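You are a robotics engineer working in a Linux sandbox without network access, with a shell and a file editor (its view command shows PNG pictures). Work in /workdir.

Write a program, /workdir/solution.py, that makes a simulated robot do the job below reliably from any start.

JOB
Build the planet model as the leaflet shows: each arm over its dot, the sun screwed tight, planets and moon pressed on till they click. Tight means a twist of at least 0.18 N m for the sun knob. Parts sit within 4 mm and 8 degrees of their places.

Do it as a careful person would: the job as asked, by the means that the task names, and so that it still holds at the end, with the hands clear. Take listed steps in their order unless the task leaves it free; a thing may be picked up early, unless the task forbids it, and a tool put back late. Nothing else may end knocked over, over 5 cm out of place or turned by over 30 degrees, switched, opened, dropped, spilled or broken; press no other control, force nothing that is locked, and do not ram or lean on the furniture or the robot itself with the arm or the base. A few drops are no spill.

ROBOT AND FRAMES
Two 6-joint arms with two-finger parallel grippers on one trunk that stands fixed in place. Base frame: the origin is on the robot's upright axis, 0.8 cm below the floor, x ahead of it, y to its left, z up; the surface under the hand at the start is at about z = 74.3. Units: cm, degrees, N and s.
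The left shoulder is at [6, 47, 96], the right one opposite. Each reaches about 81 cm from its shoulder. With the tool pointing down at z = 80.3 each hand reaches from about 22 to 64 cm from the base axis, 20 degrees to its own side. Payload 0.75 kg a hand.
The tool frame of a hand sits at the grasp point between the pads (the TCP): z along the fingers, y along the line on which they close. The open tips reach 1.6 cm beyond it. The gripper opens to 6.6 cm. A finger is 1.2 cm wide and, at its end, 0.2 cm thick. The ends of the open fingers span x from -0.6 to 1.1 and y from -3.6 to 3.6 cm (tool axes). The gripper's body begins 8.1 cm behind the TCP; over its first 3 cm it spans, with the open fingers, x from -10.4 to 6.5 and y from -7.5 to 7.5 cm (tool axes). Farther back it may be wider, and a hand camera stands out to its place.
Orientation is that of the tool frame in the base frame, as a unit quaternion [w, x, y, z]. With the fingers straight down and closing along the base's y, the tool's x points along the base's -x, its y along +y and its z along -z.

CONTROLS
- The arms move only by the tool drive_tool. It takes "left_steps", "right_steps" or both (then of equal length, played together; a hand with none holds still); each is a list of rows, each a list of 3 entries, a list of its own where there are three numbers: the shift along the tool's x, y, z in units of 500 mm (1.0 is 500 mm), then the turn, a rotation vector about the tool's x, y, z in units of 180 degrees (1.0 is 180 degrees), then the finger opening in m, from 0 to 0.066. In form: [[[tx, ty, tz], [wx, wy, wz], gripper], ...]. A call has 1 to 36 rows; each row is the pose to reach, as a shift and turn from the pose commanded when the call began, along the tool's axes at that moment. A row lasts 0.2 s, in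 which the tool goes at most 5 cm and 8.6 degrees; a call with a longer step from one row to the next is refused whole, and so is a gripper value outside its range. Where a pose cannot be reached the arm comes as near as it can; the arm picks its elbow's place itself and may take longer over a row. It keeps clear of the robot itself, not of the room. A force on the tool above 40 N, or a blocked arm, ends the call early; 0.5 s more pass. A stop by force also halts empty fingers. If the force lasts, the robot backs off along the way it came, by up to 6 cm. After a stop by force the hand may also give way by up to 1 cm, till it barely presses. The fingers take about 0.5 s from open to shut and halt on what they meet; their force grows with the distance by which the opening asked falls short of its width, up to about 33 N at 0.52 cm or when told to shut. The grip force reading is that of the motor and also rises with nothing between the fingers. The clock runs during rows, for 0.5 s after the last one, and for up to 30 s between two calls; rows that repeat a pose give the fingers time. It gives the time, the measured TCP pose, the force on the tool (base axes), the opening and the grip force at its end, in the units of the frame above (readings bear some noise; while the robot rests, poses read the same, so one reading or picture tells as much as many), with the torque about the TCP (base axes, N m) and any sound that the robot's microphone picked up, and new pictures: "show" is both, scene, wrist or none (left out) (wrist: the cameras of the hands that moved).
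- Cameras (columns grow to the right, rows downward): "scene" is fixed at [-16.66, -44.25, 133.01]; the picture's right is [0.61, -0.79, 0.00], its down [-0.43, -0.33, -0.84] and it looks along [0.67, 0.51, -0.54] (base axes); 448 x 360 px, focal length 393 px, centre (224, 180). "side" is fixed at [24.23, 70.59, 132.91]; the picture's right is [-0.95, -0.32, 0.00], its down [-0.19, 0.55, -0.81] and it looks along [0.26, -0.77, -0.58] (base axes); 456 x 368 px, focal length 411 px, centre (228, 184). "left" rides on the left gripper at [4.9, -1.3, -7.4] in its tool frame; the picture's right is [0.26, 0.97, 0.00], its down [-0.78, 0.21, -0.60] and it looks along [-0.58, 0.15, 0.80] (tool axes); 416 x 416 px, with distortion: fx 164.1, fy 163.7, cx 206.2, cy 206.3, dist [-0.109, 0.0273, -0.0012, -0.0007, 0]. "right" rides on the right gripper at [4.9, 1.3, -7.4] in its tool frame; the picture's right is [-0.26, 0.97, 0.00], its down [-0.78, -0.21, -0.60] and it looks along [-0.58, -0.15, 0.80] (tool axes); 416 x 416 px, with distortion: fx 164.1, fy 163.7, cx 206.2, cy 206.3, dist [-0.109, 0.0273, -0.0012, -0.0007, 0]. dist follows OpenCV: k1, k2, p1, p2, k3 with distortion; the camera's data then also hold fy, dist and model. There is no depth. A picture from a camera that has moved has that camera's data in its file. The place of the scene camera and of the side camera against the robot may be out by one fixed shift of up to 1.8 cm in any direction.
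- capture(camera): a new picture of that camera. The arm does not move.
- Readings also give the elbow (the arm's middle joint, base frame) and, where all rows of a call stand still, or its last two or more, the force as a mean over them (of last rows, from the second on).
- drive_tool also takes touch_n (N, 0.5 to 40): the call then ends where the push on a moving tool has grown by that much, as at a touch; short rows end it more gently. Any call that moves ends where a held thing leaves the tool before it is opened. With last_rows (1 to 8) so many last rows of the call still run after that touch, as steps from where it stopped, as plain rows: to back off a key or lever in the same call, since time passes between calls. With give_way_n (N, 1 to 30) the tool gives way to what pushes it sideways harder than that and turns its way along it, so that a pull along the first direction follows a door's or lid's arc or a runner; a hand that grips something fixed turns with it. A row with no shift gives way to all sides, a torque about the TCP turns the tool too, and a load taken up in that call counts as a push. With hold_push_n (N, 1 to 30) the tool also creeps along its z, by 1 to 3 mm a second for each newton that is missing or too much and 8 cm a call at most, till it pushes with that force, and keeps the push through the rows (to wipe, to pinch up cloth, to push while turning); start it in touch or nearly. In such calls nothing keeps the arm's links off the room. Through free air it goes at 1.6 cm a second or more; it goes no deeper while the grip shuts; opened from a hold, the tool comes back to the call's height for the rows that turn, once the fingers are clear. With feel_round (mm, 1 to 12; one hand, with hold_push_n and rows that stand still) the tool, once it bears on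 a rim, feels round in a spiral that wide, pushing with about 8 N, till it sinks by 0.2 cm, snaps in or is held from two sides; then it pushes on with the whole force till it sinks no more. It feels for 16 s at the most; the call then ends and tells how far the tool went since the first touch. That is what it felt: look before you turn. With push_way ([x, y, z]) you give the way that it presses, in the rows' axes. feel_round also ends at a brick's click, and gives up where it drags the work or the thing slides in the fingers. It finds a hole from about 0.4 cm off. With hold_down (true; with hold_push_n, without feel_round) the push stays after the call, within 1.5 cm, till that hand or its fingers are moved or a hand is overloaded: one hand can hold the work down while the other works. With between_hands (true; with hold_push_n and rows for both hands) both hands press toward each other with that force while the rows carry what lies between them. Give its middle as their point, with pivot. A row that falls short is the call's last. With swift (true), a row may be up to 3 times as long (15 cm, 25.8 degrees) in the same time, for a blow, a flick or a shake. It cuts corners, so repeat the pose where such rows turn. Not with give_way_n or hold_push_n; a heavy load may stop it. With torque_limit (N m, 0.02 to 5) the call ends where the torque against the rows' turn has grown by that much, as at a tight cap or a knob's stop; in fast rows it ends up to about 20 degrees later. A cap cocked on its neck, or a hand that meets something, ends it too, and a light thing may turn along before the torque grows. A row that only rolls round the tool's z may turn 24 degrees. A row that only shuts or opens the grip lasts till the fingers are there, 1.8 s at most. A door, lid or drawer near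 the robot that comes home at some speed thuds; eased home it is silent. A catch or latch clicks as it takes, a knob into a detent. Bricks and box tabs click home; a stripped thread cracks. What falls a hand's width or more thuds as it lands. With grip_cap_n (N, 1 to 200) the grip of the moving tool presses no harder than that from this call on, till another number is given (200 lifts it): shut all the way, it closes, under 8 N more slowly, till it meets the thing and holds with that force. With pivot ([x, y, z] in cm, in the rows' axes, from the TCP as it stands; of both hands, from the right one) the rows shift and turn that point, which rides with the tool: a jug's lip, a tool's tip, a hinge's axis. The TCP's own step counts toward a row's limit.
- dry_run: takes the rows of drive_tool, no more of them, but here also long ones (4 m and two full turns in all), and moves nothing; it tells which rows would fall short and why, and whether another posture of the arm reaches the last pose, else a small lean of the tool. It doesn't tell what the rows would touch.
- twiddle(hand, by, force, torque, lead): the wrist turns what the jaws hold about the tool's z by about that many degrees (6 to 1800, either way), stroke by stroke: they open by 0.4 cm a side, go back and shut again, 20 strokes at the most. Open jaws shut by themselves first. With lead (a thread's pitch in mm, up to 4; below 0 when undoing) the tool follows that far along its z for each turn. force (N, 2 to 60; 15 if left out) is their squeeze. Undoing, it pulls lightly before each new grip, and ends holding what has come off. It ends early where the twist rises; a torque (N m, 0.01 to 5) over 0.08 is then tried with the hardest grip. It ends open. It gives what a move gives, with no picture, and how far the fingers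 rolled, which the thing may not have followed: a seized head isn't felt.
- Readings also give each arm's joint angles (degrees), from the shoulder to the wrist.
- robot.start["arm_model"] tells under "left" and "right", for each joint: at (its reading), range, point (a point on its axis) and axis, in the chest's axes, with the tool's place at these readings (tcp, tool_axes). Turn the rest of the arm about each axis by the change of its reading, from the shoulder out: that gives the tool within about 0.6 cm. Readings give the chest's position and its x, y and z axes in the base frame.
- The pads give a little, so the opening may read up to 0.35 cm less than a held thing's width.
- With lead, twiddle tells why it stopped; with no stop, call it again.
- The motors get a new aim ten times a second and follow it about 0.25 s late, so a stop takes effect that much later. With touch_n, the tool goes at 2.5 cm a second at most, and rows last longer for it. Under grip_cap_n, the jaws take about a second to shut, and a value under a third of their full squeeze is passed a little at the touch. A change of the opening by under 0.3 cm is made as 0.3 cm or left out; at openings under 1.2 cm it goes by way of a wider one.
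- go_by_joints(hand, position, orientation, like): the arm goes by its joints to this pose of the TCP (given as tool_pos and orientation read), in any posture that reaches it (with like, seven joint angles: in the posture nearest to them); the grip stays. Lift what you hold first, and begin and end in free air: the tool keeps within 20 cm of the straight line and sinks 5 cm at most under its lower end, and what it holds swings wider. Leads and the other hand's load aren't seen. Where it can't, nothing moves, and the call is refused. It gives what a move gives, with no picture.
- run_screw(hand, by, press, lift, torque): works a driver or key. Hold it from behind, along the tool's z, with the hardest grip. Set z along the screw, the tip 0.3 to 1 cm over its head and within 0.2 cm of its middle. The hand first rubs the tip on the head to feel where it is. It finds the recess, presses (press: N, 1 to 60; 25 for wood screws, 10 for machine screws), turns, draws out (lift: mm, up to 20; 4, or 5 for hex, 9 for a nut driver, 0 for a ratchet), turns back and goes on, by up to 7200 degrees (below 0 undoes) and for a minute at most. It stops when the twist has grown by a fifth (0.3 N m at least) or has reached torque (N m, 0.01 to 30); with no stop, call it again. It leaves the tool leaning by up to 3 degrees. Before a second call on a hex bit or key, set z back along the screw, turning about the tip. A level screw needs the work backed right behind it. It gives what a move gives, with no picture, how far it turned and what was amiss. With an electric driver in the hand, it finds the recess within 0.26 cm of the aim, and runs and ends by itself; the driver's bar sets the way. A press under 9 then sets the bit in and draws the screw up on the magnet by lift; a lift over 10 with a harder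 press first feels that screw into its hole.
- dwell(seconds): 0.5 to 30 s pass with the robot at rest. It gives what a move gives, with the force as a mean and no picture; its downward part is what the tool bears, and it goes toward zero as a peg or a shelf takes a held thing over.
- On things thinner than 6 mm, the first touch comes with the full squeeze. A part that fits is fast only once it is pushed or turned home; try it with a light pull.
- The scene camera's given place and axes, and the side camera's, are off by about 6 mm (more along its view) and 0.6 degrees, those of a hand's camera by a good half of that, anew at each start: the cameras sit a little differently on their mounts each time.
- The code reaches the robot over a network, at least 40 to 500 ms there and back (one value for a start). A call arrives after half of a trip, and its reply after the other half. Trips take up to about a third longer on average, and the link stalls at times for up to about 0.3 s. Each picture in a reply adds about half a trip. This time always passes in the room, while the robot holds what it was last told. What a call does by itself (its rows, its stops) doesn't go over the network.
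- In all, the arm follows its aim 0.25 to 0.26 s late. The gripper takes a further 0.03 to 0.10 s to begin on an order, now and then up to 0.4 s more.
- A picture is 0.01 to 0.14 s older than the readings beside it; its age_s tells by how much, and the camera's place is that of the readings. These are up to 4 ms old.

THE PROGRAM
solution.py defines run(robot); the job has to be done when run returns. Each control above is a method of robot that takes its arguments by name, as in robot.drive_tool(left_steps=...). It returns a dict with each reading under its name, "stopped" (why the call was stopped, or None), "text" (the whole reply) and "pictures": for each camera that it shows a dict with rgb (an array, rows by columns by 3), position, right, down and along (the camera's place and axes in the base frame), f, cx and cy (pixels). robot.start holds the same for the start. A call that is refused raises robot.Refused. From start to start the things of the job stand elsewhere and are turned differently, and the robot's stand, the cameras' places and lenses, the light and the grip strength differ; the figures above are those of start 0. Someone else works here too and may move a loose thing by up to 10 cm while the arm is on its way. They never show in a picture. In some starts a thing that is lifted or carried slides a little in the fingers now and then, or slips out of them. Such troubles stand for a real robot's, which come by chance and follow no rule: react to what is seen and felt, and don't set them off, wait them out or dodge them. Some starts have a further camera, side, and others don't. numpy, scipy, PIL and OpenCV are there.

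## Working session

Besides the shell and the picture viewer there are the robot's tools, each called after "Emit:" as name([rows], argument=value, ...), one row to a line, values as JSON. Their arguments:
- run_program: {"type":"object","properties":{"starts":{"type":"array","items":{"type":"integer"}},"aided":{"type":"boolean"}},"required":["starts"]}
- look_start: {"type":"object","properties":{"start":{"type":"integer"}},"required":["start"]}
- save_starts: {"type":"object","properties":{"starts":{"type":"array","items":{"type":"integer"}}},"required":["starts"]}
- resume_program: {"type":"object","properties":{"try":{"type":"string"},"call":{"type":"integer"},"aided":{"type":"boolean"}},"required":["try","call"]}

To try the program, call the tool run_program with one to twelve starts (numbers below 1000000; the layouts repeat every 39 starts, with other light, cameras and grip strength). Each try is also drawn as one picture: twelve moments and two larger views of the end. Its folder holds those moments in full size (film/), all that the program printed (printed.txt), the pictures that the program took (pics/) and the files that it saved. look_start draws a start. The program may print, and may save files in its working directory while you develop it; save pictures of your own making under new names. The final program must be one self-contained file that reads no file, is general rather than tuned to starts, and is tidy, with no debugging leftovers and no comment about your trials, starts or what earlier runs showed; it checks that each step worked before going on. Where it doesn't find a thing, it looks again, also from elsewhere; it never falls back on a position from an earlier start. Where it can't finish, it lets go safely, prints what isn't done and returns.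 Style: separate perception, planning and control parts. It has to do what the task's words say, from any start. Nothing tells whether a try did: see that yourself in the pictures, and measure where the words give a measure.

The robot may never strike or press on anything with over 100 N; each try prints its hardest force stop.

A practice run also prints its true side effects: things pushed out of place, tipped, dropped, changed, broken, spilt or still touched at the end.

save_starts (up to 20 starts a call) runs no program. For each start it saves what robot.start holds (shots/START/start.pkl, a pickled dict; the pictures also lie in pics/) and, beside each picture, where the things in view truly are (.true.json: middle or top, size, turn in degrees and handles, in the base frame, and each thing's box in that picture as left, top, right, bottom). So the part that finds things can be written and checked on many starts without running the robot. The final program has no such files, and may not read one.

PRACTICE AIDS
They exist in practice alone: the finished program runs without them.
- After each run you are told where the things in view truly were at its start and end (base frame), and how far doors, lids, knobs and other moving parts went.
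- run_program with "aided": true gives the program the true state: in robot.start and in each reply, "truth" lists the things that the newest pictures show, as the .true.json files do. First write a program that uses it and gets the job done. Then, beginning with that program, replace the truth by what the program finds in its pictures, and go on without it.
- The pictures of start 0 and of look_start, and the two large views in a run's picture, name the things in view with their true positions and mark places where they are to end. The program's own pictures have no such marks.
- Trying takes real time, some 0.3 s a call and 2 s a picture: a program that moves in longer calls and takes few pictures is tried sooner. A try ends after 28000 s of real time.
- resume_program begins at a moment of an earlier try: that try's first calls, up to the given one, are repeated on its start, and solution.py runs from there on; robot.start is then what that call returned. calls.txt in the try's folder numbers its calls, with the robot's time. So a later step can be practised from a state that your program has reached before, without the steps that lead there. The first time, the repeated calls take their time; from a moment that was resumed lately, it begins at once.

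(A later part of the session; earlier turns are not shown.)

```bash
cd /workdir && cat src/e_find.py
```

```text
# ======================================================================================
# Perception: where the things are
# ======================================================================================

def spread_of(shift, height, tilt, yaw):
    """The covariance of a pose from its standard deviations."""
    return np.diag(np.square([shift, shift, height, tilt, tilt, yaw]))


def profiles(view, points, directions, offsets):
    """For points of edges: which of them the view shows, their normals in the picture, and
    how steeply the colour changes across the edge at these offsets (pixels)."""
    pixels = view.project(points)
    along = unit(view.project(points + 0.05 * directions) - pixels)
    normals = along[..., ::-1] * [1, -1]
    seen = view.shows(pixels - 2 * normals) & view.shows(pixels + 2 * normals)
    spots = pixels[seen, None] + offsets[:, None] * normals[seen, None]
    across, lengthwise = (length(view.sample(spots + 0.8 * way[seen, None], view.tones)
                                 - view.sample(spots - 0.8 * way[seen, None], view.tones))
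                          for way in (normals, along))
    return seen, normals[seen], np.maximum(across - lengthwise, 0)


def edge_profiles(thing, frame, view, offsets):
    """The visible edge points of a thing, with their normals and profiles."""
    points, directions = thing.outline(apply(inverse(frame), view.position))
    seen, normals, steepness = profiles(view, apply(frame, points), directions @ frame[:3, :3].T, offsets)
    return apply(frame, points[seen]), normals, steepness


def fit_edges(thing, frame, views, spread, windows=(3, 3, 2, 2, 1.5, 1.2, 1.2, 1.2)):
    """The pose near frame, known to the covariance spread, that lays the thing's edges on
    those in the pictures; windows are the widths (pixels) of the successive searches."""
    guess, prior = frame, np.linalg.inv(spread)
    for window in windows:
        information, pull = prior.copy(), prior @ difference(guess, frame)
        offsets = np.arange(-2.5 * window, 2.5 * window + 0.01, 0.5)
        for view in views:
            points, normals, steepness = edge_profiles(thing, frame, view, offsets)
            votes = np.square(steepness) * np.exp(-0.5 * (offsets / window) ** 2) + 1e-6
            misses = 1.3 * (votes @ offsets) / votes.sum(1)
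            slopes = np.stack([((view.project(points + 0.01 * way) - view.project(points)) * normals).sum(1)
                               for way in np.eye(3)], 1) / 0.01
            slopes = np.c_[slopes, np.radians(np.cross(points - frame[:3, 3], slopes))]
            weights = np.tanh(votes.max(1) / 0.03) * robust_weights(misses, 1.5 * window)
            # Blur and shading make a small sphere look larger or smaller, so its size is not used.
            weighted = (slopes - (thing.kind == "ball") * weights @ slopes / (weights.sum() + 1)).T * weights
            information += weighted @ slopes
            pull += weighted @ misses
        frame = nudged(frame, np.linalg.solve(information, pull))
    return frame


def edge_support(thing, frame, views):
    """For each visible edge point, from 0 to 1, how clearly an edge shows just there."""
    offsets = np.array([-0.5, 0.5, -4, 4])
    steepness = np.concatenate([edge_profiles(thing, frame, view, offsets)[2] for view in views])
    return np.tanh(np.maximum(steepness[:, :2].max(1) - steepness[:, 2:].min(1), 0) ** 2 / 0.02)


def best_views(views, point, count=7):
    """The nearest of the views that show a point from well above."""
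    showing = [view for view in views
               if view.shows(view.project(point[None]))[0] and unit(view.position - point)[2] > 0.35]
    return sorted(showing, key=lambda view: length(view.position - point))[:count]


def resemblance(tones, colour):
    """From 0 to 1, how much tones are like a colour; strong colours vary more with the light."""
    tolerance = [0.7, 0.36, 0.36] + np.abs(tone(colour)) * [0, 0.25, 0.25]
    return np.exp(-np.square((tones - tone(colour)) / tolerance).sum(-1))


class Mosaic:
    """What most of the views agree on in level planes over a patch of the table."""

    STEP = 0.2

    def __init__(self, views, low, high):
        self.views, self.layers = views, {}
        self.points = np.stack(np.meshgrid(*(np.arange(a, b, self.STEP) for a, b in zip(low, high)), [0],
                                           indexing="ij"), -1)[:, :, 0]

    def layer(self, height):
        height = round(height / 0.4) * 0.4
        if height not in self.layers:
            stack = []
            for view in self.views:
                pixels = view.project(self.points + Z * height)
                seen = view.shows(pixels) & (unit(view.position - self.points)[..., 2] > 0.5)
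                stack.append(np.where(seen[..., None], view.sample(pixels, view.tones), np.float32(9)))
            stack = np.sort(stack, 0)
            middle = np.maximum((stack < 9).sum(0, keepdims=True) - 1, 0) // 2
            self.layers[height] = cv2.GaussianBlur(np.take_along_axis(stack, middle, 0)[0], (0, 0), 0.7)
        return self.layers[height]

    def discs(self, colour, radius, height, count):
        """The likeliest middles of discs of a colour that stand out from their surroundings."""
        layer = self.layer(height)
        alike, score = resemblance(layer, colour), []
        for way in spoke(np.arange(0, 360, 30.0))[:, :2] / self.STEP:
            inner, outer = (tuple(np.round(way * reach).astype(int)) for reach in (0.7 * radius, radius + 0.5))
            contrast = length(np.roll(layer, inner, (0, 1)) - np.roll(layer, outer, (0, 1)))
            score.append(np.roll(alike, inner, (0, 1)) * np.tanh(contrast / 0.25))
        score = np.mean(np.sqrt(score), 0) ** 2
        peaks = (score == ndimage.maximum_filter(score, 9)) & (score > 0.15)
        return list(self.points[peaks][np.argsort(-score[peaks])[:count]] + Z * height)


def likeness(part, frame, views):
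    """From 0 to 1, how well the part's colour shows where it would be."""
    face = part.radius * 0.72 * spoke(np.arange(0, 360, 30.0))
    face = apply(frame, face * 0.7 if part.round else face + Z * part.foot)
    tones = np.array([view.sample(view.project(face), view.tones) for view in views])
    shades = [part.colour] + SHADES.get(part.colour, [])
    return max(resemblance(np.median(tones, (0, 1)), shade) for shade in shades)


def merit(part, frame, views):
    """From 0 to 1, how well the pictures bear out the part at this pose."""
    if not views:
        return 0.0
    support = edge_support(part, frame, views)
    return support.sum() / (len(support) + 2 * len(views)) * likeness(part, frame, views) ** 0.5


def track(part, frame, views, spread):
    """The part's pose near frame, or None if the pictures do not show it there."""
    best, most = None, 0.3 if part.fitted else 0.42
    for shift in np.r_[[[0, 0, 0]], 0.6 * spoke(np.arange(0, 360, 60.0))]:
        fitted = fit_edges(part, shifted(frame, shift), views, spread, (5, 4, 3, 3, 2, 2, 1.5, 1.2, 1.2, 1.2))
        worth = merit(part, fitted, views)
        if worth > most:
            best, most = fitted, worth + 0.03
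        if most > 0.75:
            break
    return best


def track_load(part, frame, view):
    """The pose of a held part that was at frame, but may have shifted a little in the fingers."""
    spread = spread_of(0.05, 0.15 if part.kind == "knob" else 0.04, 1.0 if part.kind == "arm" else 0.3, 1.5)
    return fit_edges(part, frame, [view], spread, (2.5, 2, 2, 1.5, 1.2, 1.2))


def find_pin(hub, offset, views):
    """The pose of the pin at this offset from a hub, whose play lets it swing; or None."""
    pin = make_pin()
    guesses = [spun(hub, np.degrees(aside / offset[0])) @ pose(offset + X * outward)
               for outward, aside in product((-0.08, 0, 0.08), np.arange(-0.7, 0.71, 0.07))]
    guess = max(guesses, key=lambda frame: merit(pin, frame, views))
    frame = fit_edges(pin, guess, views, spread_of(0.1, 0.005, 0.01, 0.01), (1.5, 1.2, 1.2, 1.2))
    D('  pin', difference(frame, hub @ pose(offset)), 'merit %.2f' % merit(pin, frame, views), [view.index for view in views]) #D
    return frame if merit(pin, frame, views) > 0.3 else None


def axis_evidence(ball, centre, axes, view):
    """For each of these directions of a ball's z, how well the view bears out its brass
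    socket and its ring. Edges near the ball's own outline tell nothing."""
    eye, axes = view.position - centre, axes[:, None]

    def evidence(points, directions, exposed=True, brass=True):
        sights = unit(eye - points)
        tangents = np.cross(points, sights)
        beyond = length(tangents) - ball.radius
        on_outline = (np.abs(beyond) < 0.17) & (np.abs((unit(tangents) * directions).sum(-1)) > 0.6)
        seen, normals, steepness = profiles(view, centre + points, directions, np.array([-0.4, 0.4]))
        beside = view.sample(view.project(centre + points[seen]) + [1.3 * normals, -1.3 * normals], view.tones)
        warmth = np.clip((beside[..., 1] - beside[..., 2]).max(0) / 0.7, 0, 1) if brass else 1
        support = np.zeros(seen.shape)
        support[seen] = np.tanh(steepness.max(1) ** 2 / 0.04) * warmth - 0.4
        telling = exposed & ~on_outline & ((beyond > 0) | ((points * sights).sum(-1) > 0))
        return (support * telling * length(np.cross(directions, sights))).sum(1)

    side, spokes = unit(np.cross(axes, eye)), spoke(np.arange(0, 360, 22.5))
    outward = spokes[:, :1] * side + spokes[:, 1:2] * np.cross(side, axes)
    around, facing = np.cross(axes, outward), axes @ eye < -ball.foot
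    root = np.sqrt(ball.radius ** 2 - ball.base ** 2)
    shank = -np.linspace(root + 0.08, ball.foot - 0.08, 3)[:, None] * axes
    total = 0.5 * evidence(0.4 * ball.base * outward - ball.foot * axes, around, facing)
    for depth, flank in ((root, side), (ball.foot, -side)):
        total += evidence(ball.base * outward - depth * axes, around, facing | (spokes[:, 1] > 0.1))
        total += evidence(shank + ball.base * flank, axes)
    return total + 2 * evidence(ball.span / 2 * outward, around, ball.span > 2 * ball.radius, False)


def find_axis(ball, frame, views):
    """The pose of a ball with its z turned away from its socket; upright unless it plainly is not."""
    centres = [fit_edges(ball, frame, [view], spread_of(0.3, 0.3, 0.01, 0.01))[:3, 3] for view in views]
    axis = Z
    for cap, count in ((180, 900), (12, 150)):
        heights = np.linspace(1, np.cos(np.radians(cap)), count)[:, None]
        axes = spoke(np.arange(count) * 137.5) * np.sqrt(1 - heights ** 2) + Z * heights
        axes = np.r_[[Z], axes @ swing(Z, axis).T]
        evidence = sum(axis_evidence(ball, centre, axes, view) for centre, view in zip(centres, views))
        axis = axes[evidence.argmax()]
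    toppled = evidence.max() - max(evidence[0], 0) > (1.5 if axis[2] < 0.8 else 6) and axis[2] < 0.95
    D('  axis', axis, 'tilt %.0f ev %.1f/%.1f%s' % (np.degrees(np.arccos(axis[2])), evidence.max(), evidence[0], '!' * int(toppled))) #D
    return pose(frame[:3, 3], swing(Z, axis if toppled else Z))


def fit_any_way(part, frame, views):
    """The best pose near frame of a part that may be tilted."""
    spread = spread_of(0.4, 0.4, 15 if len(part.edges) else 0.01, 15)
    guesses = [spun(frame, yaw) for yaw in ((0, 20, 40) if part.kind == "hub" else (0,))]
    if len(part.edges) and part.kind != "hub":
        guesses += [nudged(frame, np.r_[0, 0, 0, tip]) for tip in 28 * spoke(np.arange(0, 360, 60.0))]
    return max((fit_edges(part, guess, views, spread) for guess in guesses),
               key=lambda fitted: merit(part, fitted, views) - tilt(fitted) / 250)


def look_alikes(part, mosaic, grounds):
    """Fitted poses of what may be this ball, collar or hub, on grounds of these heights."""
    rise, radius = 0 if part.round else part.foot, max(part.radius, length(part.body[:, :2]).max() + 0.3)
    for ground in grounds:
        height = ground + rise + (min(part.foot, part.radius) if ground else part.foot)
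        for point in mosaic.discs(part.colour, radius, height, 9 if part.kind == "hub" else 5):
            views = best_views(mosaic.views, point)
            if len(views) > 1:
                yield fit_any_way(part, pose(point - Z * rise), views)


def arms_on(hub, arms, views):
    """For each arm, its best pose with its hub at this one, and the evidence for that."""
    def evidence(arm, frame):
        return (edge_support(arm, frame, views) - 0.4).sum() / (50 * len(views))

    views, spread = best_views(views, hub[:3, 3]), spread_of(0.1, 0.1, 5, 3)
    stub = make_hub(line([1.6, 0, 0], [3.8, 0, 0], ROD_RADIUS))
    start = max((fit_edges(stub, spun(hub, yaw), views, spread, (2, 2, 1.2)) for yaw in range(0, 360, 60)),
                key=lambda frame: evidence(stub, frame))
    level = pose(start[:3, 3], turn(Z * bearing(start[:3, 0])))
    for arm in arms:
        rolled = max((start @ pose(rotation=turn(X * roll)) for roll in range(-36, 37, 4)), key=partial(evidence, arm))
        frame = max((fit_edges(arm, guess, views, spread) for guess in (level, rolled)), key=partial(evidence, arm))
        yield arm, frame, evidence(arm, frame)


def grounded(part, frame):
    """A part's pose as it was seen, made to rest on the table, the mat or the dial if it nearly does."""
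    if part.kind != "arm" and tilt(frame) < LEVEL:
        frame = pose(frame[:3, 3])
    gap = min(part.rest_height(frame) + GROUNDS - frame[2, 3], key=abs)
    return shifted(frame, Z * gap) if abs(gap) < 0.35 else frame


def find_parts(scene, mosaic, grounds):
    """The poses of those of the scene's missing parts that the mosaic shows."""
    def free(frame):
        return min(*scene.headroom(frame[None, :3, 3]), *(length(taken[:, :3] - frame[:3, 3]) - taken[:, 3])) > 0.25

    parts, taken = [part for part in scene.parts if part.pose is None], scene.obstacles()
    offers, arms = [], [part for part in parts if part.kind == "arm"]
    for part in [part for part in parts if part.kind != "arm"] + [make_hub()] * bool(arms):
        tried = []
        for frame in look_alikes(part, mosaic, grounds):
            worth = merit(part, frame, best_views(mosaic.views, frame[:3, 3]))
            if worth < 0.4 or not free(frame):
                continue
            if part.kind != "hub":
                offers.append((part, frame, worth * (1 + part.body[:, 3].sum())))
            elif all(length(frame[:3, 3] - point) > 1 for point in tried):
                offers += [(arm, fitted, 10 + evidence)
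                           for arm, fitted, evidence in arms_on(frame, arms, mosaic.views) if evidence > 0.25]
                tried.append(frame[:3, 3])
    found = {}
    for part, frame, _ in sorted(offers, key=lambda offer: -offer[2]):
        if part not in found and free(frame):
            found[part], taken = grounded(part, frame), np.r_[taken, part.spheres(frame)]
    return found


def find_leaflet(leaflet, mosaic):
    """The leaflet's pose, from the front edge of the paper that shows behind the mat."""
    layer = mosaic.layer(0.0)
    paper = (length(layer[..., 1:]) < 0.3) & (layer[..., 0] > tone(MAT_COLOUR)[0] + 0.3) & (layer[..., 0] < 8)
    labels, count = ndimage.label(ndimage.binary_opening(paper, iterations=2))
    if not count:
        return None
    points = mosaic.points[labels == np.bincount(labels[labels > 0]).argmax()]
    yaw = max(np.arange(-30, 30.0), key=lambda a: np.percentile((points - points.mean(0)) @ spoke(a), 0.5))
    near, far = np.percentile(points @ turn(Z * yaw), [0.5, 99.5], axis=0)
    guess = pose(turn(Z * yaw) @ [near[0] - 0.4, (near[1] + far[1]) / 2, -MAT_THICKNESS], turn(Z * yaw))
    return fit_edges(leaflet, guess, mosaic.views, spread_of(2, 0.01, 0.01, 5), (9, 9, 6, 6, 4, 3, 2, 2))


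def find_dial_yaw(centre, views, last=None):
    """The dial's turn, at which its dots lie on the right rings; last if too few of them show."""
    yaws, scores = np.arange(0, 360, 0.25), []
    rim = np.multiply.outer([DOT_RADIUS - 0.15, DOT_RADIUS + 0.15], spoke(np.arange(0, 360, 30.0)))
    for view, ((angle, _), radius) in product(views, zip(ARMS.values(), RING_RADII)):
        pixels = view.project(np.r_[centre, DIAL_TOP] + radius * spoke(yaws + angle) + rim[:, :, None])
        inner, outer = view.sample(pixels, view.tones)[..., 0]
        contrast = np.tanh(np.maximum(inner - outer, 0) / 0.8) * view.shows(pixels).all(0)
        scores.append(np.sort(contrast, 0)[:7].mean(0) / len(views))
    score = ndimage.gaussian_filter1d(np.sum(scores, 0), 3, mode="wrap")
    if last is not None:
        score = score - np.where(np.abs(wrap(yaws - last)) < 5, 0.8, 1.2)
    return yaws[score.argmax()] if score.max() >= 0 else last


def find_mat(mosaic):
    """The mat's least and greatest corner."""
    green = length(mosaic.layer(0.0)[..., 1:] - tone(MAT_COLOUR)[1:]) < 0.35
    rows, columns = (np.flatnonzero(green.sum(axis) * mosaic.STEP > 8)[[0, -1]] for axis in (1, 0))
    return mosaic.points[rows, columns] - [Z * MAT_THICKNESS, Z * 0]


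def find_clutter(scene, mosaic):
    """Spheres over the pegs and rests on the mat, apart from the things known."""
    layer, known = mosaic.layer(0.4) - tone(MAT_COLOUR), scene.obstacles()
    inside = ((mosaic.points > scene.mat[0] + 1) & (mosaic.points < scene.mat[1] - 1))[..., :2].all(-1)
    inside &= length(mosaic.points - scene.dial.pose[:3, 3]) > DIAL_RADIUS
    points = mosaic.points[(layer[..., 1] > 0.4) & (layer[..., 0] > 0.1) & (layer[..., 0] < 3) & inside]
    low = known[known[:, 2] < 3]
    apart = (cdist(points[:, :2], low[:, :2]) - low[:, 3]).min(1) > 0.2
    return np.c_[points[apart] + 0.25 * Z, np.full(apart.sum(), 0.25)]


def weeded(clutter, view):
    """The clutter without the spheres through which a view shows the bare mat."""
    bare = cv2.erode(mat_mask(view.rgb).astype(np.uint8) & view.clear, np.ones((3, 3)))
    near = length(clutter[:, :3] - view.position) < 20
    return clutter[~(near & (view.sample(view.project(clutter[:, :3]), bare) > 0))]
```

```bash
cd /workdir && cat src/f_plan.py
```

```text
# ======================================================================================
# Planning
# ======================================================================================

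OPEN, PAD_MIDDLE, JAW_ROOM, TIP_GAP = 6.6, 0.37, 1.2, 0.5
DECK = np.concatenate([beads([x, -56, z], [x, 56, z], 3.5) for x, z in ((15.5, 83), (15.5, 79), (10.5, 83))]
                      + [[[6, y, 94, 10] for y in (-47, 47)]])
GRIPPER_BODY = np.array([[[-2.7, -7.5, -9.8], [2.7, 7.5, -8.1]],
                         [[-3.5, -4.5, -21.0], [3.5, 4.5, -9.8]],
                         [[-11.2, -2.3, -14.0], [-6.0, 2.3, -9.5]],
                         [[-7.0, -2.3, -16.0], [-3.5, 2.3, -10.5]]])
GRIPPER_SPHERES = np.array([[0, 3.5, 0, 2], [0, -3.5, 0, 2], [0, 4.6, -4, 3], [0, -4.6, -4, 3],
                            [0, 4.5, -9, 4.2], [0, -4.5, -9, 4.2], [5.4, 0, -8.3, 3], [-8.4, 0, -12, 4.4],
                            [0, 0, -13, 6], [0, 0, -19, 6]])


def aim(heading, lean):
    """The tool's rotation with the fingers leaning toward a bearing, the camera on top."""
    return turn(Z * heading) @ turn(Y * (180 - lean)) @ turn(Z * 180)


def squared(part, hold):
    """The part's pose in the tool's frame once the pads have shut on it."""
    rotation = hold[:3, :3]
    if not part.round:
        across = bearing(rotation[1])
        if part.kind == "arm" and abs(wrap(across, 60)) < 15:
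            across -= wrap(across, 60)
        rotation = swing(rotation @ spoke(across), Y) @ rotation
    return pose(hold[:3, 3] * [1, 0, 1], rotation)


def box_gaps(points, boxes):
    """The distances of points from boxes (least and greatest corner)."""
    return length(np.maximum(np.maximum(boxes[:, 0] - points[:, None], points[:, None] - boxes[:, 1]), 0))


@lru_cache
def gripper_shape(width):
    """Boxes that hold the gripper, and its outermost corners with the room that each needs."""
    levels = [-8.1, -5.2, -4, -3, -2, -1.2, -0.5, 0.1, 0.6, 1.0, 1.3, 1.6]
    sections = np.array([[finger_corners(z, width, side) for z in levels] for side in (-1, 1)])
    slabs = np.concatenate([sections[:, 1:], sections[:, :-1]], 2).reshape(-1, 8, 3)
    corners = [[*corner, 0.6] for box in GRIPPER_BODY for corner in product(*box.T)]
    corners += [[*corner, 0] for corner in sections.reshape(-1, 3)]
    return np.r_[GRIPPER_BODY, np.stack([slabs.min(1), slabs.max(1)], 1)], np.array(corners)


class Scene:
    """What is known of the table."""

    def __init__(self):
        self.parts, self.dial, self.leaflet = make_parts(), make_dial(), make_leaflet()
        self.mat = np.array([[-100, -100, -MAT_THICKNESS], [100, 100, 0]])
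        self.clutter = np.zeros((0, 4))

    def obstacles(self, without=None):
        things = [thing for thing in self.parts + [self.dial, self.leaflet]
                  if thing.pose is not None and thing is not without]
        return np.concatenate([thing.spheres() for thing in things] + [self.clutter])

    def headroom(self, points):
        """How far points are from the table, the mat and the dial's plate."""
        beyond = np.c_[length(points[:, :2] - self.dial.pose[:2, 3]) - DIAL_RADIUS, points[:, 2] - DIAL_TOP]
        return np.min([points[:, 2] + MAT_THICKNESS, box_gaps(points, self.mat[None])[:, 0],
                       length(np.maximum(beyond, 0))], 0)

    def move_dial(self, frame):
        """Take note of the dial's new pose; what is fitted goes with it."""
        for part in self.parts:
            if part.fitted:
                part.pose = frame @ inverse(self.dial.pose) @ part.pose
        self.dial.pose = frame

    def arm_of(self, ball):
        return self.parts[list(ARMS).index("earth" if ball.name == "moon" else ball.name)]

    def pin_offset(self, ball):
        """Where a ball's pin is on its arm."""
        arm = self.arm_of(ball)
        return np.array([ARMS[arm.name][1][ball.name == "moon"], 0, CUP_TOP - hub_height(arm.name)])

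    def seat(self, part):
        """The part's pose in the finished model."""
        if part.kind == "arm":
            return spun(shifted(self.dial.pose, Z * hub_height(part.name)), ARMS[part.name][0])
        if part.kind == "ball":
            return self.arm_of(part).pose @ pose(self.pin_offset(part) + Z * part.foot)
        return shifted(self.dial.pose, Z * (POST_SHOULDER + COLLAR_HEIGHT * part.round + part.foot))


Move = namedtuple("Move", "cost hand grasp source target")


class Planner:
    """Chooses hands, grasps and ways. A grasp is the tool's pose in the part's frame."""

    def __init__(self, scene, hands):
        self.scene, self.hands = scene, hands
        self.random, self.thorough = np.random.default_rng(0), False

    def surroundings(self, hand, without=None, parked=False):
        """Spheres over all that a hand must avoid: the things, the robot's deck, and the
        other arm where it is, or else parked."""
        base = hand.calibration.base()
        other, = (other for other in self.hands if other is not hand)
        joints = other.home if parked else other.joints
        pivots = apply(base, other.linkage.chain(joints)[0])
        return np.r_[placed(base, DECK), beads(pivots[2], pivots[3], 6.0),
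                     placed(other.calibration.tool(joints), GRIPPER_SPHERES), self.scene.obstacles(without)]

    def clearance(self, hand, tool, width, spheres):
        """The gripper's least distance from the spheres; nearness to the table counts less."""
        boxes, corners = gripper_shape(round(width, 1))
        camera = apply(hand.mount, -Z)
        corners = placed(tool, np.r_[corners, [[*camera, 2.5]]])
        room = 6 * (self.scene.headroom(corners[:, :3]) - corners[:, 3]).min()
        if room < 0:
            return room
        local = apply(inverse(tool), spheres[:, :3])
        near = box_gaps(local, np.array([[boxes[:, 0].min(0), boxes[:, 1].max(0)]]))[:, 0] < spheres[:, 3] + 3
        gaps = np.minimum(box_gaps(local[near], boxes).min(1), length(local[near] - camera) - 1.5) - spheres[near, 3]
        return gaps.min(initial=min(room, 3))

    @staticmethod
    def load_clearance(load, spheres, axes=3):
        """The least gap between two sets of spheres; with two axes, as seen from above."""
        near = spheres[length(spheres[:, :3] - load[0, :3]) < spheres[:, 3] + 20]
        return (cdist(load[:, :axes], near[:, :axes]) - load[:, 3:] - near[:, 3]).min(initial=3)

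    @staticmethod
    def strain(hand, joints):
        """The cost of a posture; infinite near a joint's limit, a straight elbow or wrist."""
        if joints is None:
            return np.inf
        low, high = hand.linkage.limits.T
        margins = np.minimum(joints - np.maximum(low, [-110, -90, 20, -125, 6, -180]),
                             np.minimum(high, [110, 90, 160, 125, 180, 180]) - joints)
        return np.inf if margins.min() < 2 else np.square([3, 3, 3, 3, 5, 3] / margins).sum() + (34 / joints[2]) ** 5

    def descent_cost(self, hand, tool, widths, spheres, rise):
        """The cost of going straight down to a pose and up again, with the fingers at these widths."""
        cost, room = 0.0, 3.0
        for height in (0, rise):
            cost += self.strain(hand, hand.calibration.joints(shifted(tool, Z * height)))
            if cost == np.inf:
                return cost
        for height, width in product([0, 0.6, *np.arange(1.5, rise + 1, 1.5)], widths):
            room = min(room, self.clearance(hand, shifted(tool, Z * height), width, spheres))
            if room < 0.15:
                return np.inf
        return cost + 0.6 / room

    def station_cost(self, hand, part, frame, grasp, spheres, rise):
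        """The cost of taking a part from frame, or of leaving it there."""
        widths = [part.span + JAW_ROOM]
        if part.kind == "ball":
            widths, spheres = widths + [part.span], spheres + [0, 0, 0.25, 0]
        elif part.kind == "arm":
            spheres = np.r_[spheres, part.spheres(frame)[length(part.body[:, :3]) > HUB_FLAT]]
        return self.descent_cost(hand, frame @ grasp, widths, spheres, rise)

    @staticmethod
    def rise(part, frame):
        """How far a part has to go straight up to be free of the model or of its neighbours."""
        return max(POST_TOP + part.foot + 2 - frame[2, 3], 4) if frame[2, 3] - part.foot > DIAL_TOP + 0.6 else 6

    @staticmethod
    def grasp_with(part, frame, rotation):
        """The grasp of a part at frame by a tool so turned, high enough to clear the ground."""
        pad = np.array([PAD_MIDDLE, 0, part.depth])
        tip_drop = ((pad - finger_corners(1.6, 0, 1)[::2]) @ rotation[2]).max()
        lift = max(tip_drop + 0.2 - part.rest_height(frame), 0)
        return inverse(frame) @ pose(frame[:3, 3] + Z * lift - rotation @ pad, rotation)

    def grasps(self, part, frame):
        """The grasps of a part, with their costs. Best is a lean that has the camera above
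        the part, and a hub taken by its flats."""
        leans = range(-48, 46, 3) if self.thorough else (-45, -35, -25, -12, 0, 12, 22, 30, 35, 40)
        if part.round and tilt(frame) > LEVEL:
            headings = bearing(frame[:3, 2]) + np.arange(0, 360, 15 if self.thorough else 30)
        else:
            frame, headings = pose(), (-150, -60, -30, 0, 30, 60, 150, 180) if part.kind == "arm" else (0,)
        for heading, lean in product(headings, leans):
            cost = 3 * np.tanh(((lean - 32) / 25) ** 2) + 1.5 * (part.kind == "arm" and heading % 60 == 0)
            yield cost, self.grasp_with(part, frame, aim(heading, lean))

    def variants(self, part, frame, grasp):
        """The poses that are the same as this one for a part that is round about its z,
        and that have the jaws about level and the fingers pointing down."""
        if part.kind == "arm":
            return [frame]
        frames = [spun(frame, angle) for angle in range(0, 360, 5 if self.thorough else 15)]
        return [frame for frame in frames if abs(frame[2] @ grasp[:, 1]) < 0.2 and frame[2] @ grasp[:, 2] < -0.5]

    def stations(self, hand, part, frames, grasp, spheres):
        costs = [self.station_cost(hand, part, frame, grasp, spheres, self.rise(part, frame)) for frame in frames]
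        return [(cost, frame, hand.calibration.joints(frame @ grasp))
                for cost, frame in zip(costs, frames) if cost < np.inf]

    def holds(self, part, frame):
        """For each hand and grasp that can get at the part there: cost, hand, grasp, stations."""
        result = []
        for hand in self.hands:
            spheres = self.surroundings(hand, part, parked=True)
            for cost, grasp in self.grasps(part, frame):
                frames = [frame] if part.round and tilt(frame) > LEVEL else self.variants(part, frame, grasp)
                stations = self.stations(hand, part, frames, grasp, spheres)
                result += [(cost, hand, grasp, stations)] * bool(stations)
        return result

    @staticmethod
    def present_hold(hand):
        return 0, hand, inverse(hand.hold), [(0, hand.load.pose, hand.joints)]

    def link(self, part, holds, frame):
        """The cheapest move from one of the holds to frame, or None."""
        moves, spheres = [], {hand: self.surroundings(hand, part, parked=True) for hand in self.hands}
        for cost, hand, grasp, stations in holds:
            ends = self.stations(hand, part, self.variants(part, frame, grasp), grasp, spheres[hand])
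            moves += [Move(cost + a + b + np.square((p - q) / 250).sum(), hand, grasp, source, target)
                      for (a, source, p), (b, target, q) in product(stations, ends)]
        return min(moves, key=lambda move: move.cost, default=None)

    def free_places(self, part, slant, count):
        """Poses at which a part, tilted by slant, can be set down on the mat or the dial."""
        spheres, (low, high), centre = self.scene.obstacles(part), self.scene.mat, self.scene.dial.pose[:3, 3]
        for place in self.random.normal(centre - 5 * X, [11, 16, 0], (count, 3)):
            on_dial = length(place - centre) < DIAL_RADIUS
            frame = pose(place, turn(Z * self.random.uniform(0, 360)) @ turn(Y * slant))
            frame = shifted(frame, Z * (part.rest_height(frame) + on_dial * DIAL_TOP))
            load = part.spheres(frame)
            if on_dial:
                borne = length(load[:, :2] - centre[:2]).max() < DIAL_RADIUS - 1.5 and not slant
            else:
                margin = 5 if part.round and tilt(part.pose) > LEVEL else 2
                borne = ((load[:, :2] > low[:2] + margin) & (load[:, :2] < high[:2] - margin)).all()
            if borne and self.load_clearance(load, spheres[spheres[:, 2] > 2 * on_dial - 1], 2) > 1:
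                yield frame

    def tip_up(self, ball, angle, place):
        """The move that tips a toppled ball up by an angle where it lies, or None."""
        frame = place @ pose(rotation=turn(-Y * angle))
        frame = shifted(frame, Z * (ball.rest_height(frame) - ball.rest_height(place)))
        return self.link(ball, self.holds(ball, place), frame)

    def relays(self, part, holds, slant, onward):
        """A few moves to free places, each with its cost and that of the move onward from there."""
        options = []
        for count, place in enumerate(self.free_places(part, slant, 2500)):
            first = self.link(part, holds, place)
            second = first and onward(place)
            if second:
                options.append((first.cost + second.cost, first))
            if count * len(options) > (30 if slant else 250) or count > (60 if slant else 400):
                break
        return options

    def ways(self, part):
        """The moves with which a part may go on, each with its cost and whether it ends at the seat.

        A part that is tilted is first stood up, a toppled ball by as many turns as it takes.
        One that is still held after a setback may have shifted, and is better gripped anew.
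        """
        held = [self.present_hold(hand) for hand in self.hands if hand.load is part]
        seat, holds = self.scene.seat(part), held or self.holds(part, part.pose)
        tilted = tilt(part.pose) > LEVEL
        direct = None if tilted else self.link(part, holds, seat)
        options = [(direct.cost + (100 if held else -6), direct)] if direct else []
        endings = self.holds(part, seat) if holds and not (options and options[0][0] < 1) else []
        if endings:
            options += self.relays(part, holds, 0, partial(self.link, part, endings))
            if tilted or self.thorough:
                options = options or self.relays(part, holds, 0, partial(self.link, part, holds))
            for slant, angle in ((72, 72), (115, 43)) if tilted and part.round else ():
                options = options or self.relays(part, holds, slant, partial(self.tip_up, part, angle))
        return [(cost, move, move is direct) for cost, move in options]

    def next_move(self, part):
        """The move that brings a part to its seat, or else on its way there, and which of the two it is."""
        for self.thorough in (False, True):
            options = self.ways(part)
            if options:
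                return min(options, key=lambda option: option[0])[1:]
        raise Blocked(f"there is no way to bring the {part} to its seat")

    def way_down(self, hand):
        """A move that puts a hand's load down anywhere."""
        for slant in (0, 72):
            for place in self.free_places(hand.load, slant, 1000):
                if move := self.link(hand.load, [self.present_hold(hand)], place):
                    return move
        raise Blocked(f"there is no place to put the {hand.load}")

    def sweep(self, knob):
        """The hand, the grasp and the bearings of the best clockwise stroke round the knob."""
        strokes = []
        for hand, lean in product(self.hands, (-55, -45, -32, -15, 0, 30, 50)):
            spheres, grasp = self.surroundings(hand, knob, parked=True), self.grasp_with(knob, pose(), aim(0, lean))
            angles, worth, roll = [], 0, None
            for angle in range(360, -360, -7):
                frame = pose(knob.pose[:3, 3], turn(Z * angle))
                cost = self.station_cost(hand, knob, frame, grasp, spheres, 0)
                last, roll = roll, hand.calibration.joints(frame @ grasp)[5] if cost < 4 else None
                if last is None or roll is None or abs(roll - last) > 20:
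                    angles, worth = [], 0
                if roll is not None:
                    angles, worth = angles + [angle], worth + 2 - cost
                    strokes.append((worth, hand, grasp, angles))
                if worth < 0:
                    angles, worth = [], 0
        if not strokes:
            raise Blocked(f"no hand can turn the {knob}")
        return max(strokes, key=lambda stroke: stroke[0])[1:]

    def touch(self, ball):
        """The best hand and pose to press on the top of a ball with the fingertips."""
        offers, top = [], ball.pose[:3, 3] + ball.radius * Z
        for hand in self.hands:
            spheres = self.surroundings(hand, ball, parked=True)
            for heading, lean in product(range(0, 360, 15), (-40, -25, 0, 25, 40)):
                rotation, tip = aim(heading, lean), [np.interp(-lean, (-25, 25), FINGER[-1, 1:3]), 0, FINGER[-1, 0]]
                tool = pose(top - rotation @ tip, rotation)
                cost = self.descent_cost(hand, tool, [TIP_GAP], spheres, 4) + (lean / 25) ** 2
                offers.append((cost + length(difference(tool, hand.tool)) / 200, hand, tool))
        cost, hand, tool = min(offers, key=lambda offer: offer[0])
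        if cost == np.inf:
            raise Blocked(f"no hand can press on the {ball}")
        return hand, tool

    def viewpoint(self, hand, point, elevations, distances, shun=()):
        """The joints of a free posture from which the hand's camera sees a point, as near as
        may be, and not along the directions to shun; None if there is none."""
        spheres, offers = self.surroundings(hand), []
        screens = spheres[length(spheres[:, :3] - point) > 2.5]
        for heading, elevation, distance, glance in product(range(0, 360, 20), elevations, distances, (-8, 12, 36, 56)):
            rotation = aim(heading, glance + elevation - 90)
            sight = rotation @ unit(turn(-Y * glance)[:, 2] + 0.1 * hand.sign * Y)
            tool = pose(point - distance * sight - rotation @ hand.mount[:3, 3], rotation)
            joints = hand.calibration.joints(tool)
            cost = self.strain(hand, joints) + distance / 4 + sum(5 * max(sight @ way, 0) ** 2 for way in shun)
            if cost < np.inf and self.scene.headroom(tool[None, :3, 3])[0] > 3:
                offers.append((cost + np.abs(joints - hand.joints).sum() / 200, tool, joints, sight))
        for _, tool, joints, sight in sorted(offers, key=lambda offer: offer[0]):
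            if (self.clearance(hand, tool, OPEN, spheres) > 1.5
                    and self.load_clearance(np.array(beads(point - 2 * sight, point - 14 * sight, 0.5)), screens) > 0):
                return joints
        return None

    def peeks(self, hand, tool, point):
        """Two poses near tool from which the camera sees a point past the fingers and their load."""
        spheres, offers = self.surroundings(hand, hand.load), []
        for shift in product(np.arange(-4, 4.1), np.arange(-4, 4.1), [0]):
            near = shifted(tool, shift)
            eye = apply(near, hand.mount[:3, 3])
            sight = np.array(beads(point + 2 * unit(eye - point), eye, 0.6))
            if (self.strain(hand, hand.calibration.joints(near)) < np.inf
                    and box_gaps(apply(inverse(near), sight[:, :3]), gripper_shape(round(hand.width, 1))[0]).min() > 0.6
                    and self.load_clearance(sight, np.r_[spheres, hand.load.spheres(near @ hand.hold)]) > 0
                    and self.clearance(hand, near, hand.width, spheres) > 0.8):
                offers.append((length(shift), unit(eye - point), near))
        pairs = [(min(length(p - q), 0.35) - 0.03 * (a + b), [first, second])
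                 for (a, p, first), (b, q, second) in product(offers, offers)]
        return max(pairs, key=lambda pair: pair[0], default=(0, [tool]))[1]

    def route(self, hand, goal):
        """Joint waypoints that take a hand, with what it holds, to goal through free air."""
        spheres = self.surroundings(hand, hand.load)
        widths = [hand.width] if hand.load or abs(hand.opening - hand.width) < 0.5 else [hand.width, hand.opening]

        def room(joints):
            tool = hand.calibration.tool(joints)
            gap = min(self.scene.headroom(tool[None, :3, 3])[0] - 2,
                      *(self.clearance(hand, tool, width, spheres) for width in widths))
            if hand.load is None:
                return gap
            load = hand.load.spheres(tool @ hand.hold)
            return min(gap, self.load_clearance(load, spheres), (self.scene.headroom(load[:, :3]) - load[:, 3]).min())

        def free(start, end, margin):
            travel = np.abs(end - start) @ [1.1, 1.1, 0.8, 0.35, 0.35, 0.22]
            return all(room(joints) >= margin for joints in np.linspace(start, end, int(travel / 1.5) + 2))

        def raised(joints, height):
            higher = hand.calibration.joints(shifted(hand.calibration.tool(joints), Z * height))
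            return joints if self.strain(hand, higher) == np.inf or abs(higher[5] - joints[5]) > 90 else higher

        margin = min(1.8, 0.8 * room(hand.joints), 0.8 * room(goal))
        for first, second in sorted(product((0, 5, 10, 16), repeat=2), key=sum):
            path = [hand.joints, raised(hand.joints, first), raised(goal, second), goal]
            if all(free(*leg, margin) for leg in zip(path, path[1:])):
                return path[1:]
        for _ in range(150):
            first, second = self.random.uniform(0, 16, 2)
            via = hand.home + self.random.normal(0, [15, 8, 8, 10, 15, 0])
            via[0] += self.random.uniform() * ((hand.joints[0] + goal[0]) / 2 - via[0])
            path = [hand.joints, raised(hand.joints, first), np.r_[via[:5], hand.joints[5]],
                    np.r_[via[:5], goal[5]], raised(goal, second), goal]
            if all(free(*leg, margin) for leg in zip(path, path[1:])):
                return path[1:]
        raise Setback(f"no free way for the {hand.side} hand")
```

```bash
cd /workdir && cat src/g_hand.py src/h_watch.py
```

```text
# ======================================================================================
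# Control: one hand
# ======================================================================================

class Hand:
    """Drives one arm in joint space, making up for the sag and the friction of its joints."""

    FRICTION = np.array([0.2, 0.15, 0.2, 0.15, 0.12, 0.25])
    LOAD_FRICTION = np.array([0, 0.07, 0.05, 0, 0, 0])
    LEAST_STEP = np.array([0.035, 0.06, 0.08, 0.12, 0.1, 0.3])
    SAG = np.array([0, -0.16, -0.16, 0, 0, 0])
    COMPLIANCE = np.array([0.28, 0.28, 0.28, 1.0, 1.0, 2.0])

    def __init__(self, robot, side, stand):
        self.robot, self.side = robot, side
        self.sign, self.clicked = 1 if side == "left" else -1, False
        self.linkage = Linkage(robot.start["arm_model"][side], np.round(robot.start["chest position"], 1))
        self.calibration = Calibration(self.linkage, stand)
        self.read(robot.start)
        self.command, self.opening = self.joints, self.width
        self.mount = inverse(self.linkage.forward(self.joints)) @ View(robot.start["pictures"][side]).pose
        self.slack = np.array([-self.FRICTION, self.FRICTION])
        self.home = self.linkage.solve(pose([34, self.sign * 42, 106], aim(180, 0)))
        self.in_step, self.load, self.hold = False, None, None

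    def read(self, reply):
        def reading(name):
            return reply[f"{self.side}_{name}"]

        self.reply, self.width, self.force = reply, reading("width"), np.array(reading("wrist_force"))
        self.clicked |= any(sound in str(reply.get("heard")) for sound in ("snap", "click"))
        if reply.get("heard") or reply.get("stopped"): D('  !!', reply.get("heard"), reply.get("stopped")) #D
        rounded = np.delete(reading("joint angles"), 2) * self.linkage.signs
        pivots, axes, tool = self.linkage.chain(rounded)
        slopes = np.radians(np.cross(axes, tool[:3, 3] - pivots))
        miss = reading("tool_pos") - tool[:3, 3]
        self.joints = rounded + slopes @ np.linalg.solve(slopes.T @ slopes + 0.06 * np.eye(3), miss)

    @property
    def tool(self):
        """The gripper's true pose on the mat."""
        return self.calibration.tool(self.joints)

    @property
    def gripping(self):
        """Whether the fingers stand as wide as the load is."""
        return self.load is not None and self.width > 1.7 * self.load.radius - 0.25

    def posture(self, tool):
        joints = self.calibration.joints(tool)
        if joints is None:
            raise Setback(f"a place is out of the {self.side} hand's reach")
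        return joints

    def order(self, control, **arguments):
        """Make a call that moves this arm; a stop or a refusal is a setback."""
        try:
            self.read(getattr(self.robot, control)(**arguments))
        except self.robot.Refused as refusal:
            raise Setback(f"refused: {refusal}") from None
        short = any(words in self.reply["text"] for words in ("out of reach", "approached as far as"))
        if self.reply["stopped"] or short:
            self.command, self.in_step = self.joints, False
            raise Setback(self.reply["stopped"] or f"the {self.side} arm fell short")

    def jump(self, joints):
        """Go to joints by an absolute order, after which the commanded pose is known."""
        goal = self.linkage.forward(joints)
        self.order("go_by_joints", hand=self.side, position=goal[:3, 3].tolist(),
                   orientation=np.roll(Rotation.from_matrix(goal[:3, :3]).as_quat(), 1).tolist(),
                   like=np.insert(joints * self.linkage.signs, 2, 0).tolist())
        self.command, self.in_step = joints, True

    def send(self, commands, **options):
        """Play joint commands, one a row."""
        commands = self.eased(commands)
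        for first in range(0, len(commands), 36):
            batch = commands[first:first + 36]
            origin = inverse(self.linkage.forward(self.command))
            steps = [origin @ self.linkage.forward(command) for command in batch]
            rows = [[(step[:3, 3] / 50).tolist(), (turn_vector(step[:3, :3]) / 180).tolist(),
                     min(float(self.opening) / 100, 0.066)] for step in steps]
            self.order("drive_tool", **{f"{self.side}_steps": rows}, **options)
            self.command = batch[-1]

    def idle_command(self, joints):
        """The command at which the joints rest here without straining against friction."""
        return joints + self.SAG * self.linkage.weight(joints) + self.slack.mean(0)

    def follow(self, path, pace=4.0, learn=0.25, push=(0, 0, 0), **options):
        """Run through a path of joint values, at most pace cm a row, exerting the force push.

        In free air, learn is the share of the final miss that is put down to friction.
        """
        points = [self.joints]
        for goal in path:
            start = points[-1]
            marks = [self.linkage.forward(joints) for joints in np.linspace(start, goal, 7)]
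            steps = np.array([difference(b, a) for a, b in zip(marks, marks[1:])])
            rows = max(6 * length(steps[:, :3]).max() / pace, 0.82 * length(steps[:, 3:]).max(),
                       np.abs(goal - start).max() / 10)
            points += list(np.linspace(start, goal, int(rows) + 2)[1:])
        points = [joints + self.COMPLIANCE * self.linkage.torques(joints, push) for joints in points]
        rest, commands = self.joints, []
        for joints in points[1:]:
            ways = np.sign(joints - rest) * (np.abs(joints - rest) > self.LEAST_STEP)
            rest = np.where(ways, joints, rest)
            friction = (self.slack[1] - self.slack[0]) / 2 + self.LOAD_FRICTION * np.abs(self.linkage.weight(rest))
            commands.append(self.idle_command(rest) + ways * np.maximum(friction, 0.01))
        self.send(commands, **options)
        self.slack = np.clip(self.slack + learn * np.clip(rest - self.joints, -0.7, 0.7) * [ways < 0, ways > 0], -2, 2)

    def glide(self, tool, pace=1.0, **manner):
        """Take the gripper to a pose on a straight line."""
        start = self.tool
        step = difference(tool, start)
        shares = np.linspace(0, 1, int(max(length(step[:3]) / pace, length(step[3:]) / 4)) + 2)[1:]
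        path = [self.posture(nudged(start, share * step)) for share in shares]
        if np.abs(np.diff([self.joints] + path, axis=0)).max() > 60:
            raise Setback(f"the {self.side} hand cannot go straight there")
        self.follow(path, 1.2 * pace, **manner)

    def settle(self, tool, tolerance=0.07, tries=6):
        """Glide to a pose through free air, and correct what friction leaves over."""
        for _ in range(tries):
            miss = difference(tool, self.tool)
            if length(miss * [1, 1, 0.3, 0.03, 0.03, 0.03]) < tolerance:
                break
            self.glide(tool)

    def dipped(self, joints, depth):
        """The joints after the shoulder alone has lowered the gripper, which it does very straight."""
        return joints + [0, np.degrees(depth / self.linkage.torques(joints, -100 * Z)[1]), 0, 0, 0, 0]

    def eased(self, commands):
        """The commands, with rows put in where a step would be too long for one row."""
        result = [self.command]
        for command in commands:
            step = difference(self.linkage.forward(command), self.linkage.forward(result[-1]))
            rows = int(max(length(step[:3]) / 4.5, length(step[3:]) / 7.5)) + 1
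            result += list(np.linspace(result[-1], command, rows + 1)[1:])
        return result[1:]

    def set_opening(self, opening, **options):
        """Let the joints rest, then move the fingers."""
        self.send([self.idle_command(self.joints)])
        self.opening = opening
        self.send([self.command] * 2, **options)

    def remount(self, mount):
        self.calibration.reseat(self.mount, mount)
        self.mount = mount

    def picture(self):
        return View(self.robot.capture(camera=self.side)["pictures"][self.side])



# ======================================================================================
# Control: looking round
# ======================================================================================

class Surveyor:
    """Takes the hands' cameras about and keeps the scene up to date."""

    # Places of the left hand from the dial's middle, with heading and lean; the right mirrors them.
    TOUR = [((-10, 6, 20), 100, -10), ((-6, 12, 24), 180, 0), ((0, 18, 19), 70, -10), ((-10, 20, 18), 225, 0),
            ((-8, 24, 20), 180, 0), ((-4, 26, 20), 135, 0), ((0, 30, 19), 90, 0), ((3, 30, 18), 270, 0)]

    def __init__(self, robot):
        self.robot, self.scene = robot, Scene()
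        self.hands = [Hand(robot, side, pose([-50, 0, -74.3])) for side in ("left", "right")]
        self.planner = Planner(self.scene, self.hands)

    def look(self, hand):
        """A new picture; where it shows enough printed lines, they calibrate the arm."""
        view, dial = hand.picture(), self.scene.dial
        view.pose, spread = hand.calibration.predict(hand.joints, hand.mount)
        fix = locate(view, spread, None if dial.pose is None else dial.pose[:2, 3])
        view.located = fix is not None
        view.mask_gripper(view.pose @ inverse(hand.mount), hand.width)
        if view.located:
            hand.calibration.correct(hand.joints, hand.mount, view.pose, fix.information)
            self.scene.clutter = weeded(self.scene.clutter, view)
            if fix.centre is not None:
                yaw = find_dial_yaw(fix.centre, [view], 0 if dial.pose is None else bearing(dial.pose[:3, 0]))
                self.scene.move_dial(pose(np.r_[fix.centre, 0], turn(Z * yaw)))
        return view

    def tour(self, hand):
        """Pictures of the hand's half of the table, from above all that stands on it."""
        views = []
        for place, heading, lean in self.TOUR:
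            middle = np.zeros(3) if self.scene.dial.pose is None else self.scene.dial.pose[:3, 3]
            tool = pose(middle + np.multiply(place, [1, hand.sign, 1]), aim(heading * hand.sign, lean))
            while (joints := hand.calibration.joints(tool)) is None or joints[2] < 30:
                tool = shifted(tool, [-1, hand.sign, 0])
            hand.follow([joints])
            views.append(self.look(hand))
        hand.follow([hand.home])
        return views

    def survey(self):
        """Calibrate both hands and find the dial, the leaflet, the mat and the parts."""
        scene, views = self.scene, []
        for hand in self.hands:
            hand.jump(hand.home)
        for hand in self.hands:
            seen = self.tour(hand)
            mean = View(dict(self.robot.start["pictures"][hand.side], rgb=np.mean([v.rgb for v in seen], 0)))
            mean.pose = hand.mount
            hand.remount(fit_mount(mean, hand.width))
            for view in seen:
                view.mask_gripper(view.pose @ inverse(hand.mount), hand.width)
            views += [view for view in seen if view.located]
        if scene.dial.pose is None:
            raise Setback("the dial was not found")
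        centre = scene.dial.pose[:2, 3]
        scene.move_dial(pose(np.r_[centre, 0], turn(Z * find_dial_yaw(centre, best_views(views, np.r_[centre, 0])))))
        mosaic = Mosaic(views, centre + [-30, -44], centre + [36, 44])
        scene.leaflet.pose, scene.mat = find_leaflet(scene.leaflet, mosaic), find_mat(mosaic)
        for part, frame in find_parts(scene, mosaic, GROUNDS[:2]).items():
            part.pose = frame
        scene.clutter = find_clutter(scene, mosaic)
        for part in scene.parts:
            if part.pose is None:
                self.search(part)

    def views_of(self, point, elevations, nearest):
        """Pictures of a point from different sides, taken by the nearer hand."""
        hand = min(self.hands, key=lambda hand: length(apply(hand.calibration.base(), hand.linkage.shoulder) - point))
        hand.opening, views = OPEN, []
        self.make_room(hand)
        for elevation in elevations:
            joints = self.planner.viewpoint(hand, point, (elevation, elevation - 12), nearest * 1.2 ** np.arange(5),
                                            [unit(point - view.position) for view in views])
            if joints is not None:
                self.travel(hand, joints)
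                views.append(self.look(hand))
        return views

    def inspect(self, part):
        """Look closely at how a part stands or lies."""
        views = self.views_of(part.pose[:3, 3], [88, 55, 55, 55], 11.5)
        located = [view for view in views if view.located]
        trusted = located if len(located) > 1 else views
        frame = track(part, fit_any_way(part, part.pose, trusted), trusted, spread_of(0.3, 0.3, 0.01, 0.01))
        D('  inspect', part, frame is not None and (difference(frame, part.pose), frame[2, 3], tilt(frame)), [view.index for view in views], len(located), TR(part)) #D
        if frame is None:
            part.lose()
            raise Setback(f"the {part} is not where it was")
        part.pose = grounded(part, find_axis(part, frame, views) if part.round else frame)

    def search(self, part):
        """Look for a part where it last was, in its seat or on the table, then all over the table."""
        scene, seat, last = self.scene, self.scene.seat, part.last_place
        spots = [scene.dial.pose[:2, 3] + shift for shift in product((12, -12), (-30, 30, -11, 11))]
        if last is not None:
            spots = sorted(spots + [last[:2]], key=lambda spot: length(spot - last[:2]))
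            if last[2] > POST_FOOT and length(seat(part)[:2, 3] - last[:2]) < 4:
                views = self.views_of(seat(part)[:3, 3], [60] * 3, 14)
                part.pose = track(part, seat(part), views, spread_of(0.2, 0.3, 1, 3))
                part.fitted = part.pose is not None
                D('  on seat?', part.fitted and difference(part.pose, seat(part)), TR(part)) #D
        while spots and part.pose is None:
            spot = spots.pop(0)
            views = [view for view in self.views_of(np.r_[spot, DIAL_TOP], [72] * 4, 16) if view.located]
            found = find_parts(scene, Mosaic(views, spot - 17, spot + 17), GROUNDS) if views else {}
            for missing, frame in found.items():
                missing.pose = frame
                D('  found', missing, frame[:3, 3], last, 'tilt %.0f' % tilt(frame), TR(missing), [view.index for view in views]) #D

    def make_room(self, hand):
        """Park the other hand."""
        for other in self.hands:
            if other is not hand and other.load is None and np.abs(other.joints - other.home)[:3].max() > 5:
                other.follow(self.planner.route(other, np.r_[other.home[:5], other.joints[5]]))

    def travel(self, hand, joints):
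        """Take a hand to joints through free air."""
        self.make_room(hand)
        hand.follow(self.planner.route(hand, joints))

    def reach(self, hand, tool):
        self.travel(hand, hand.posture(tool))
```

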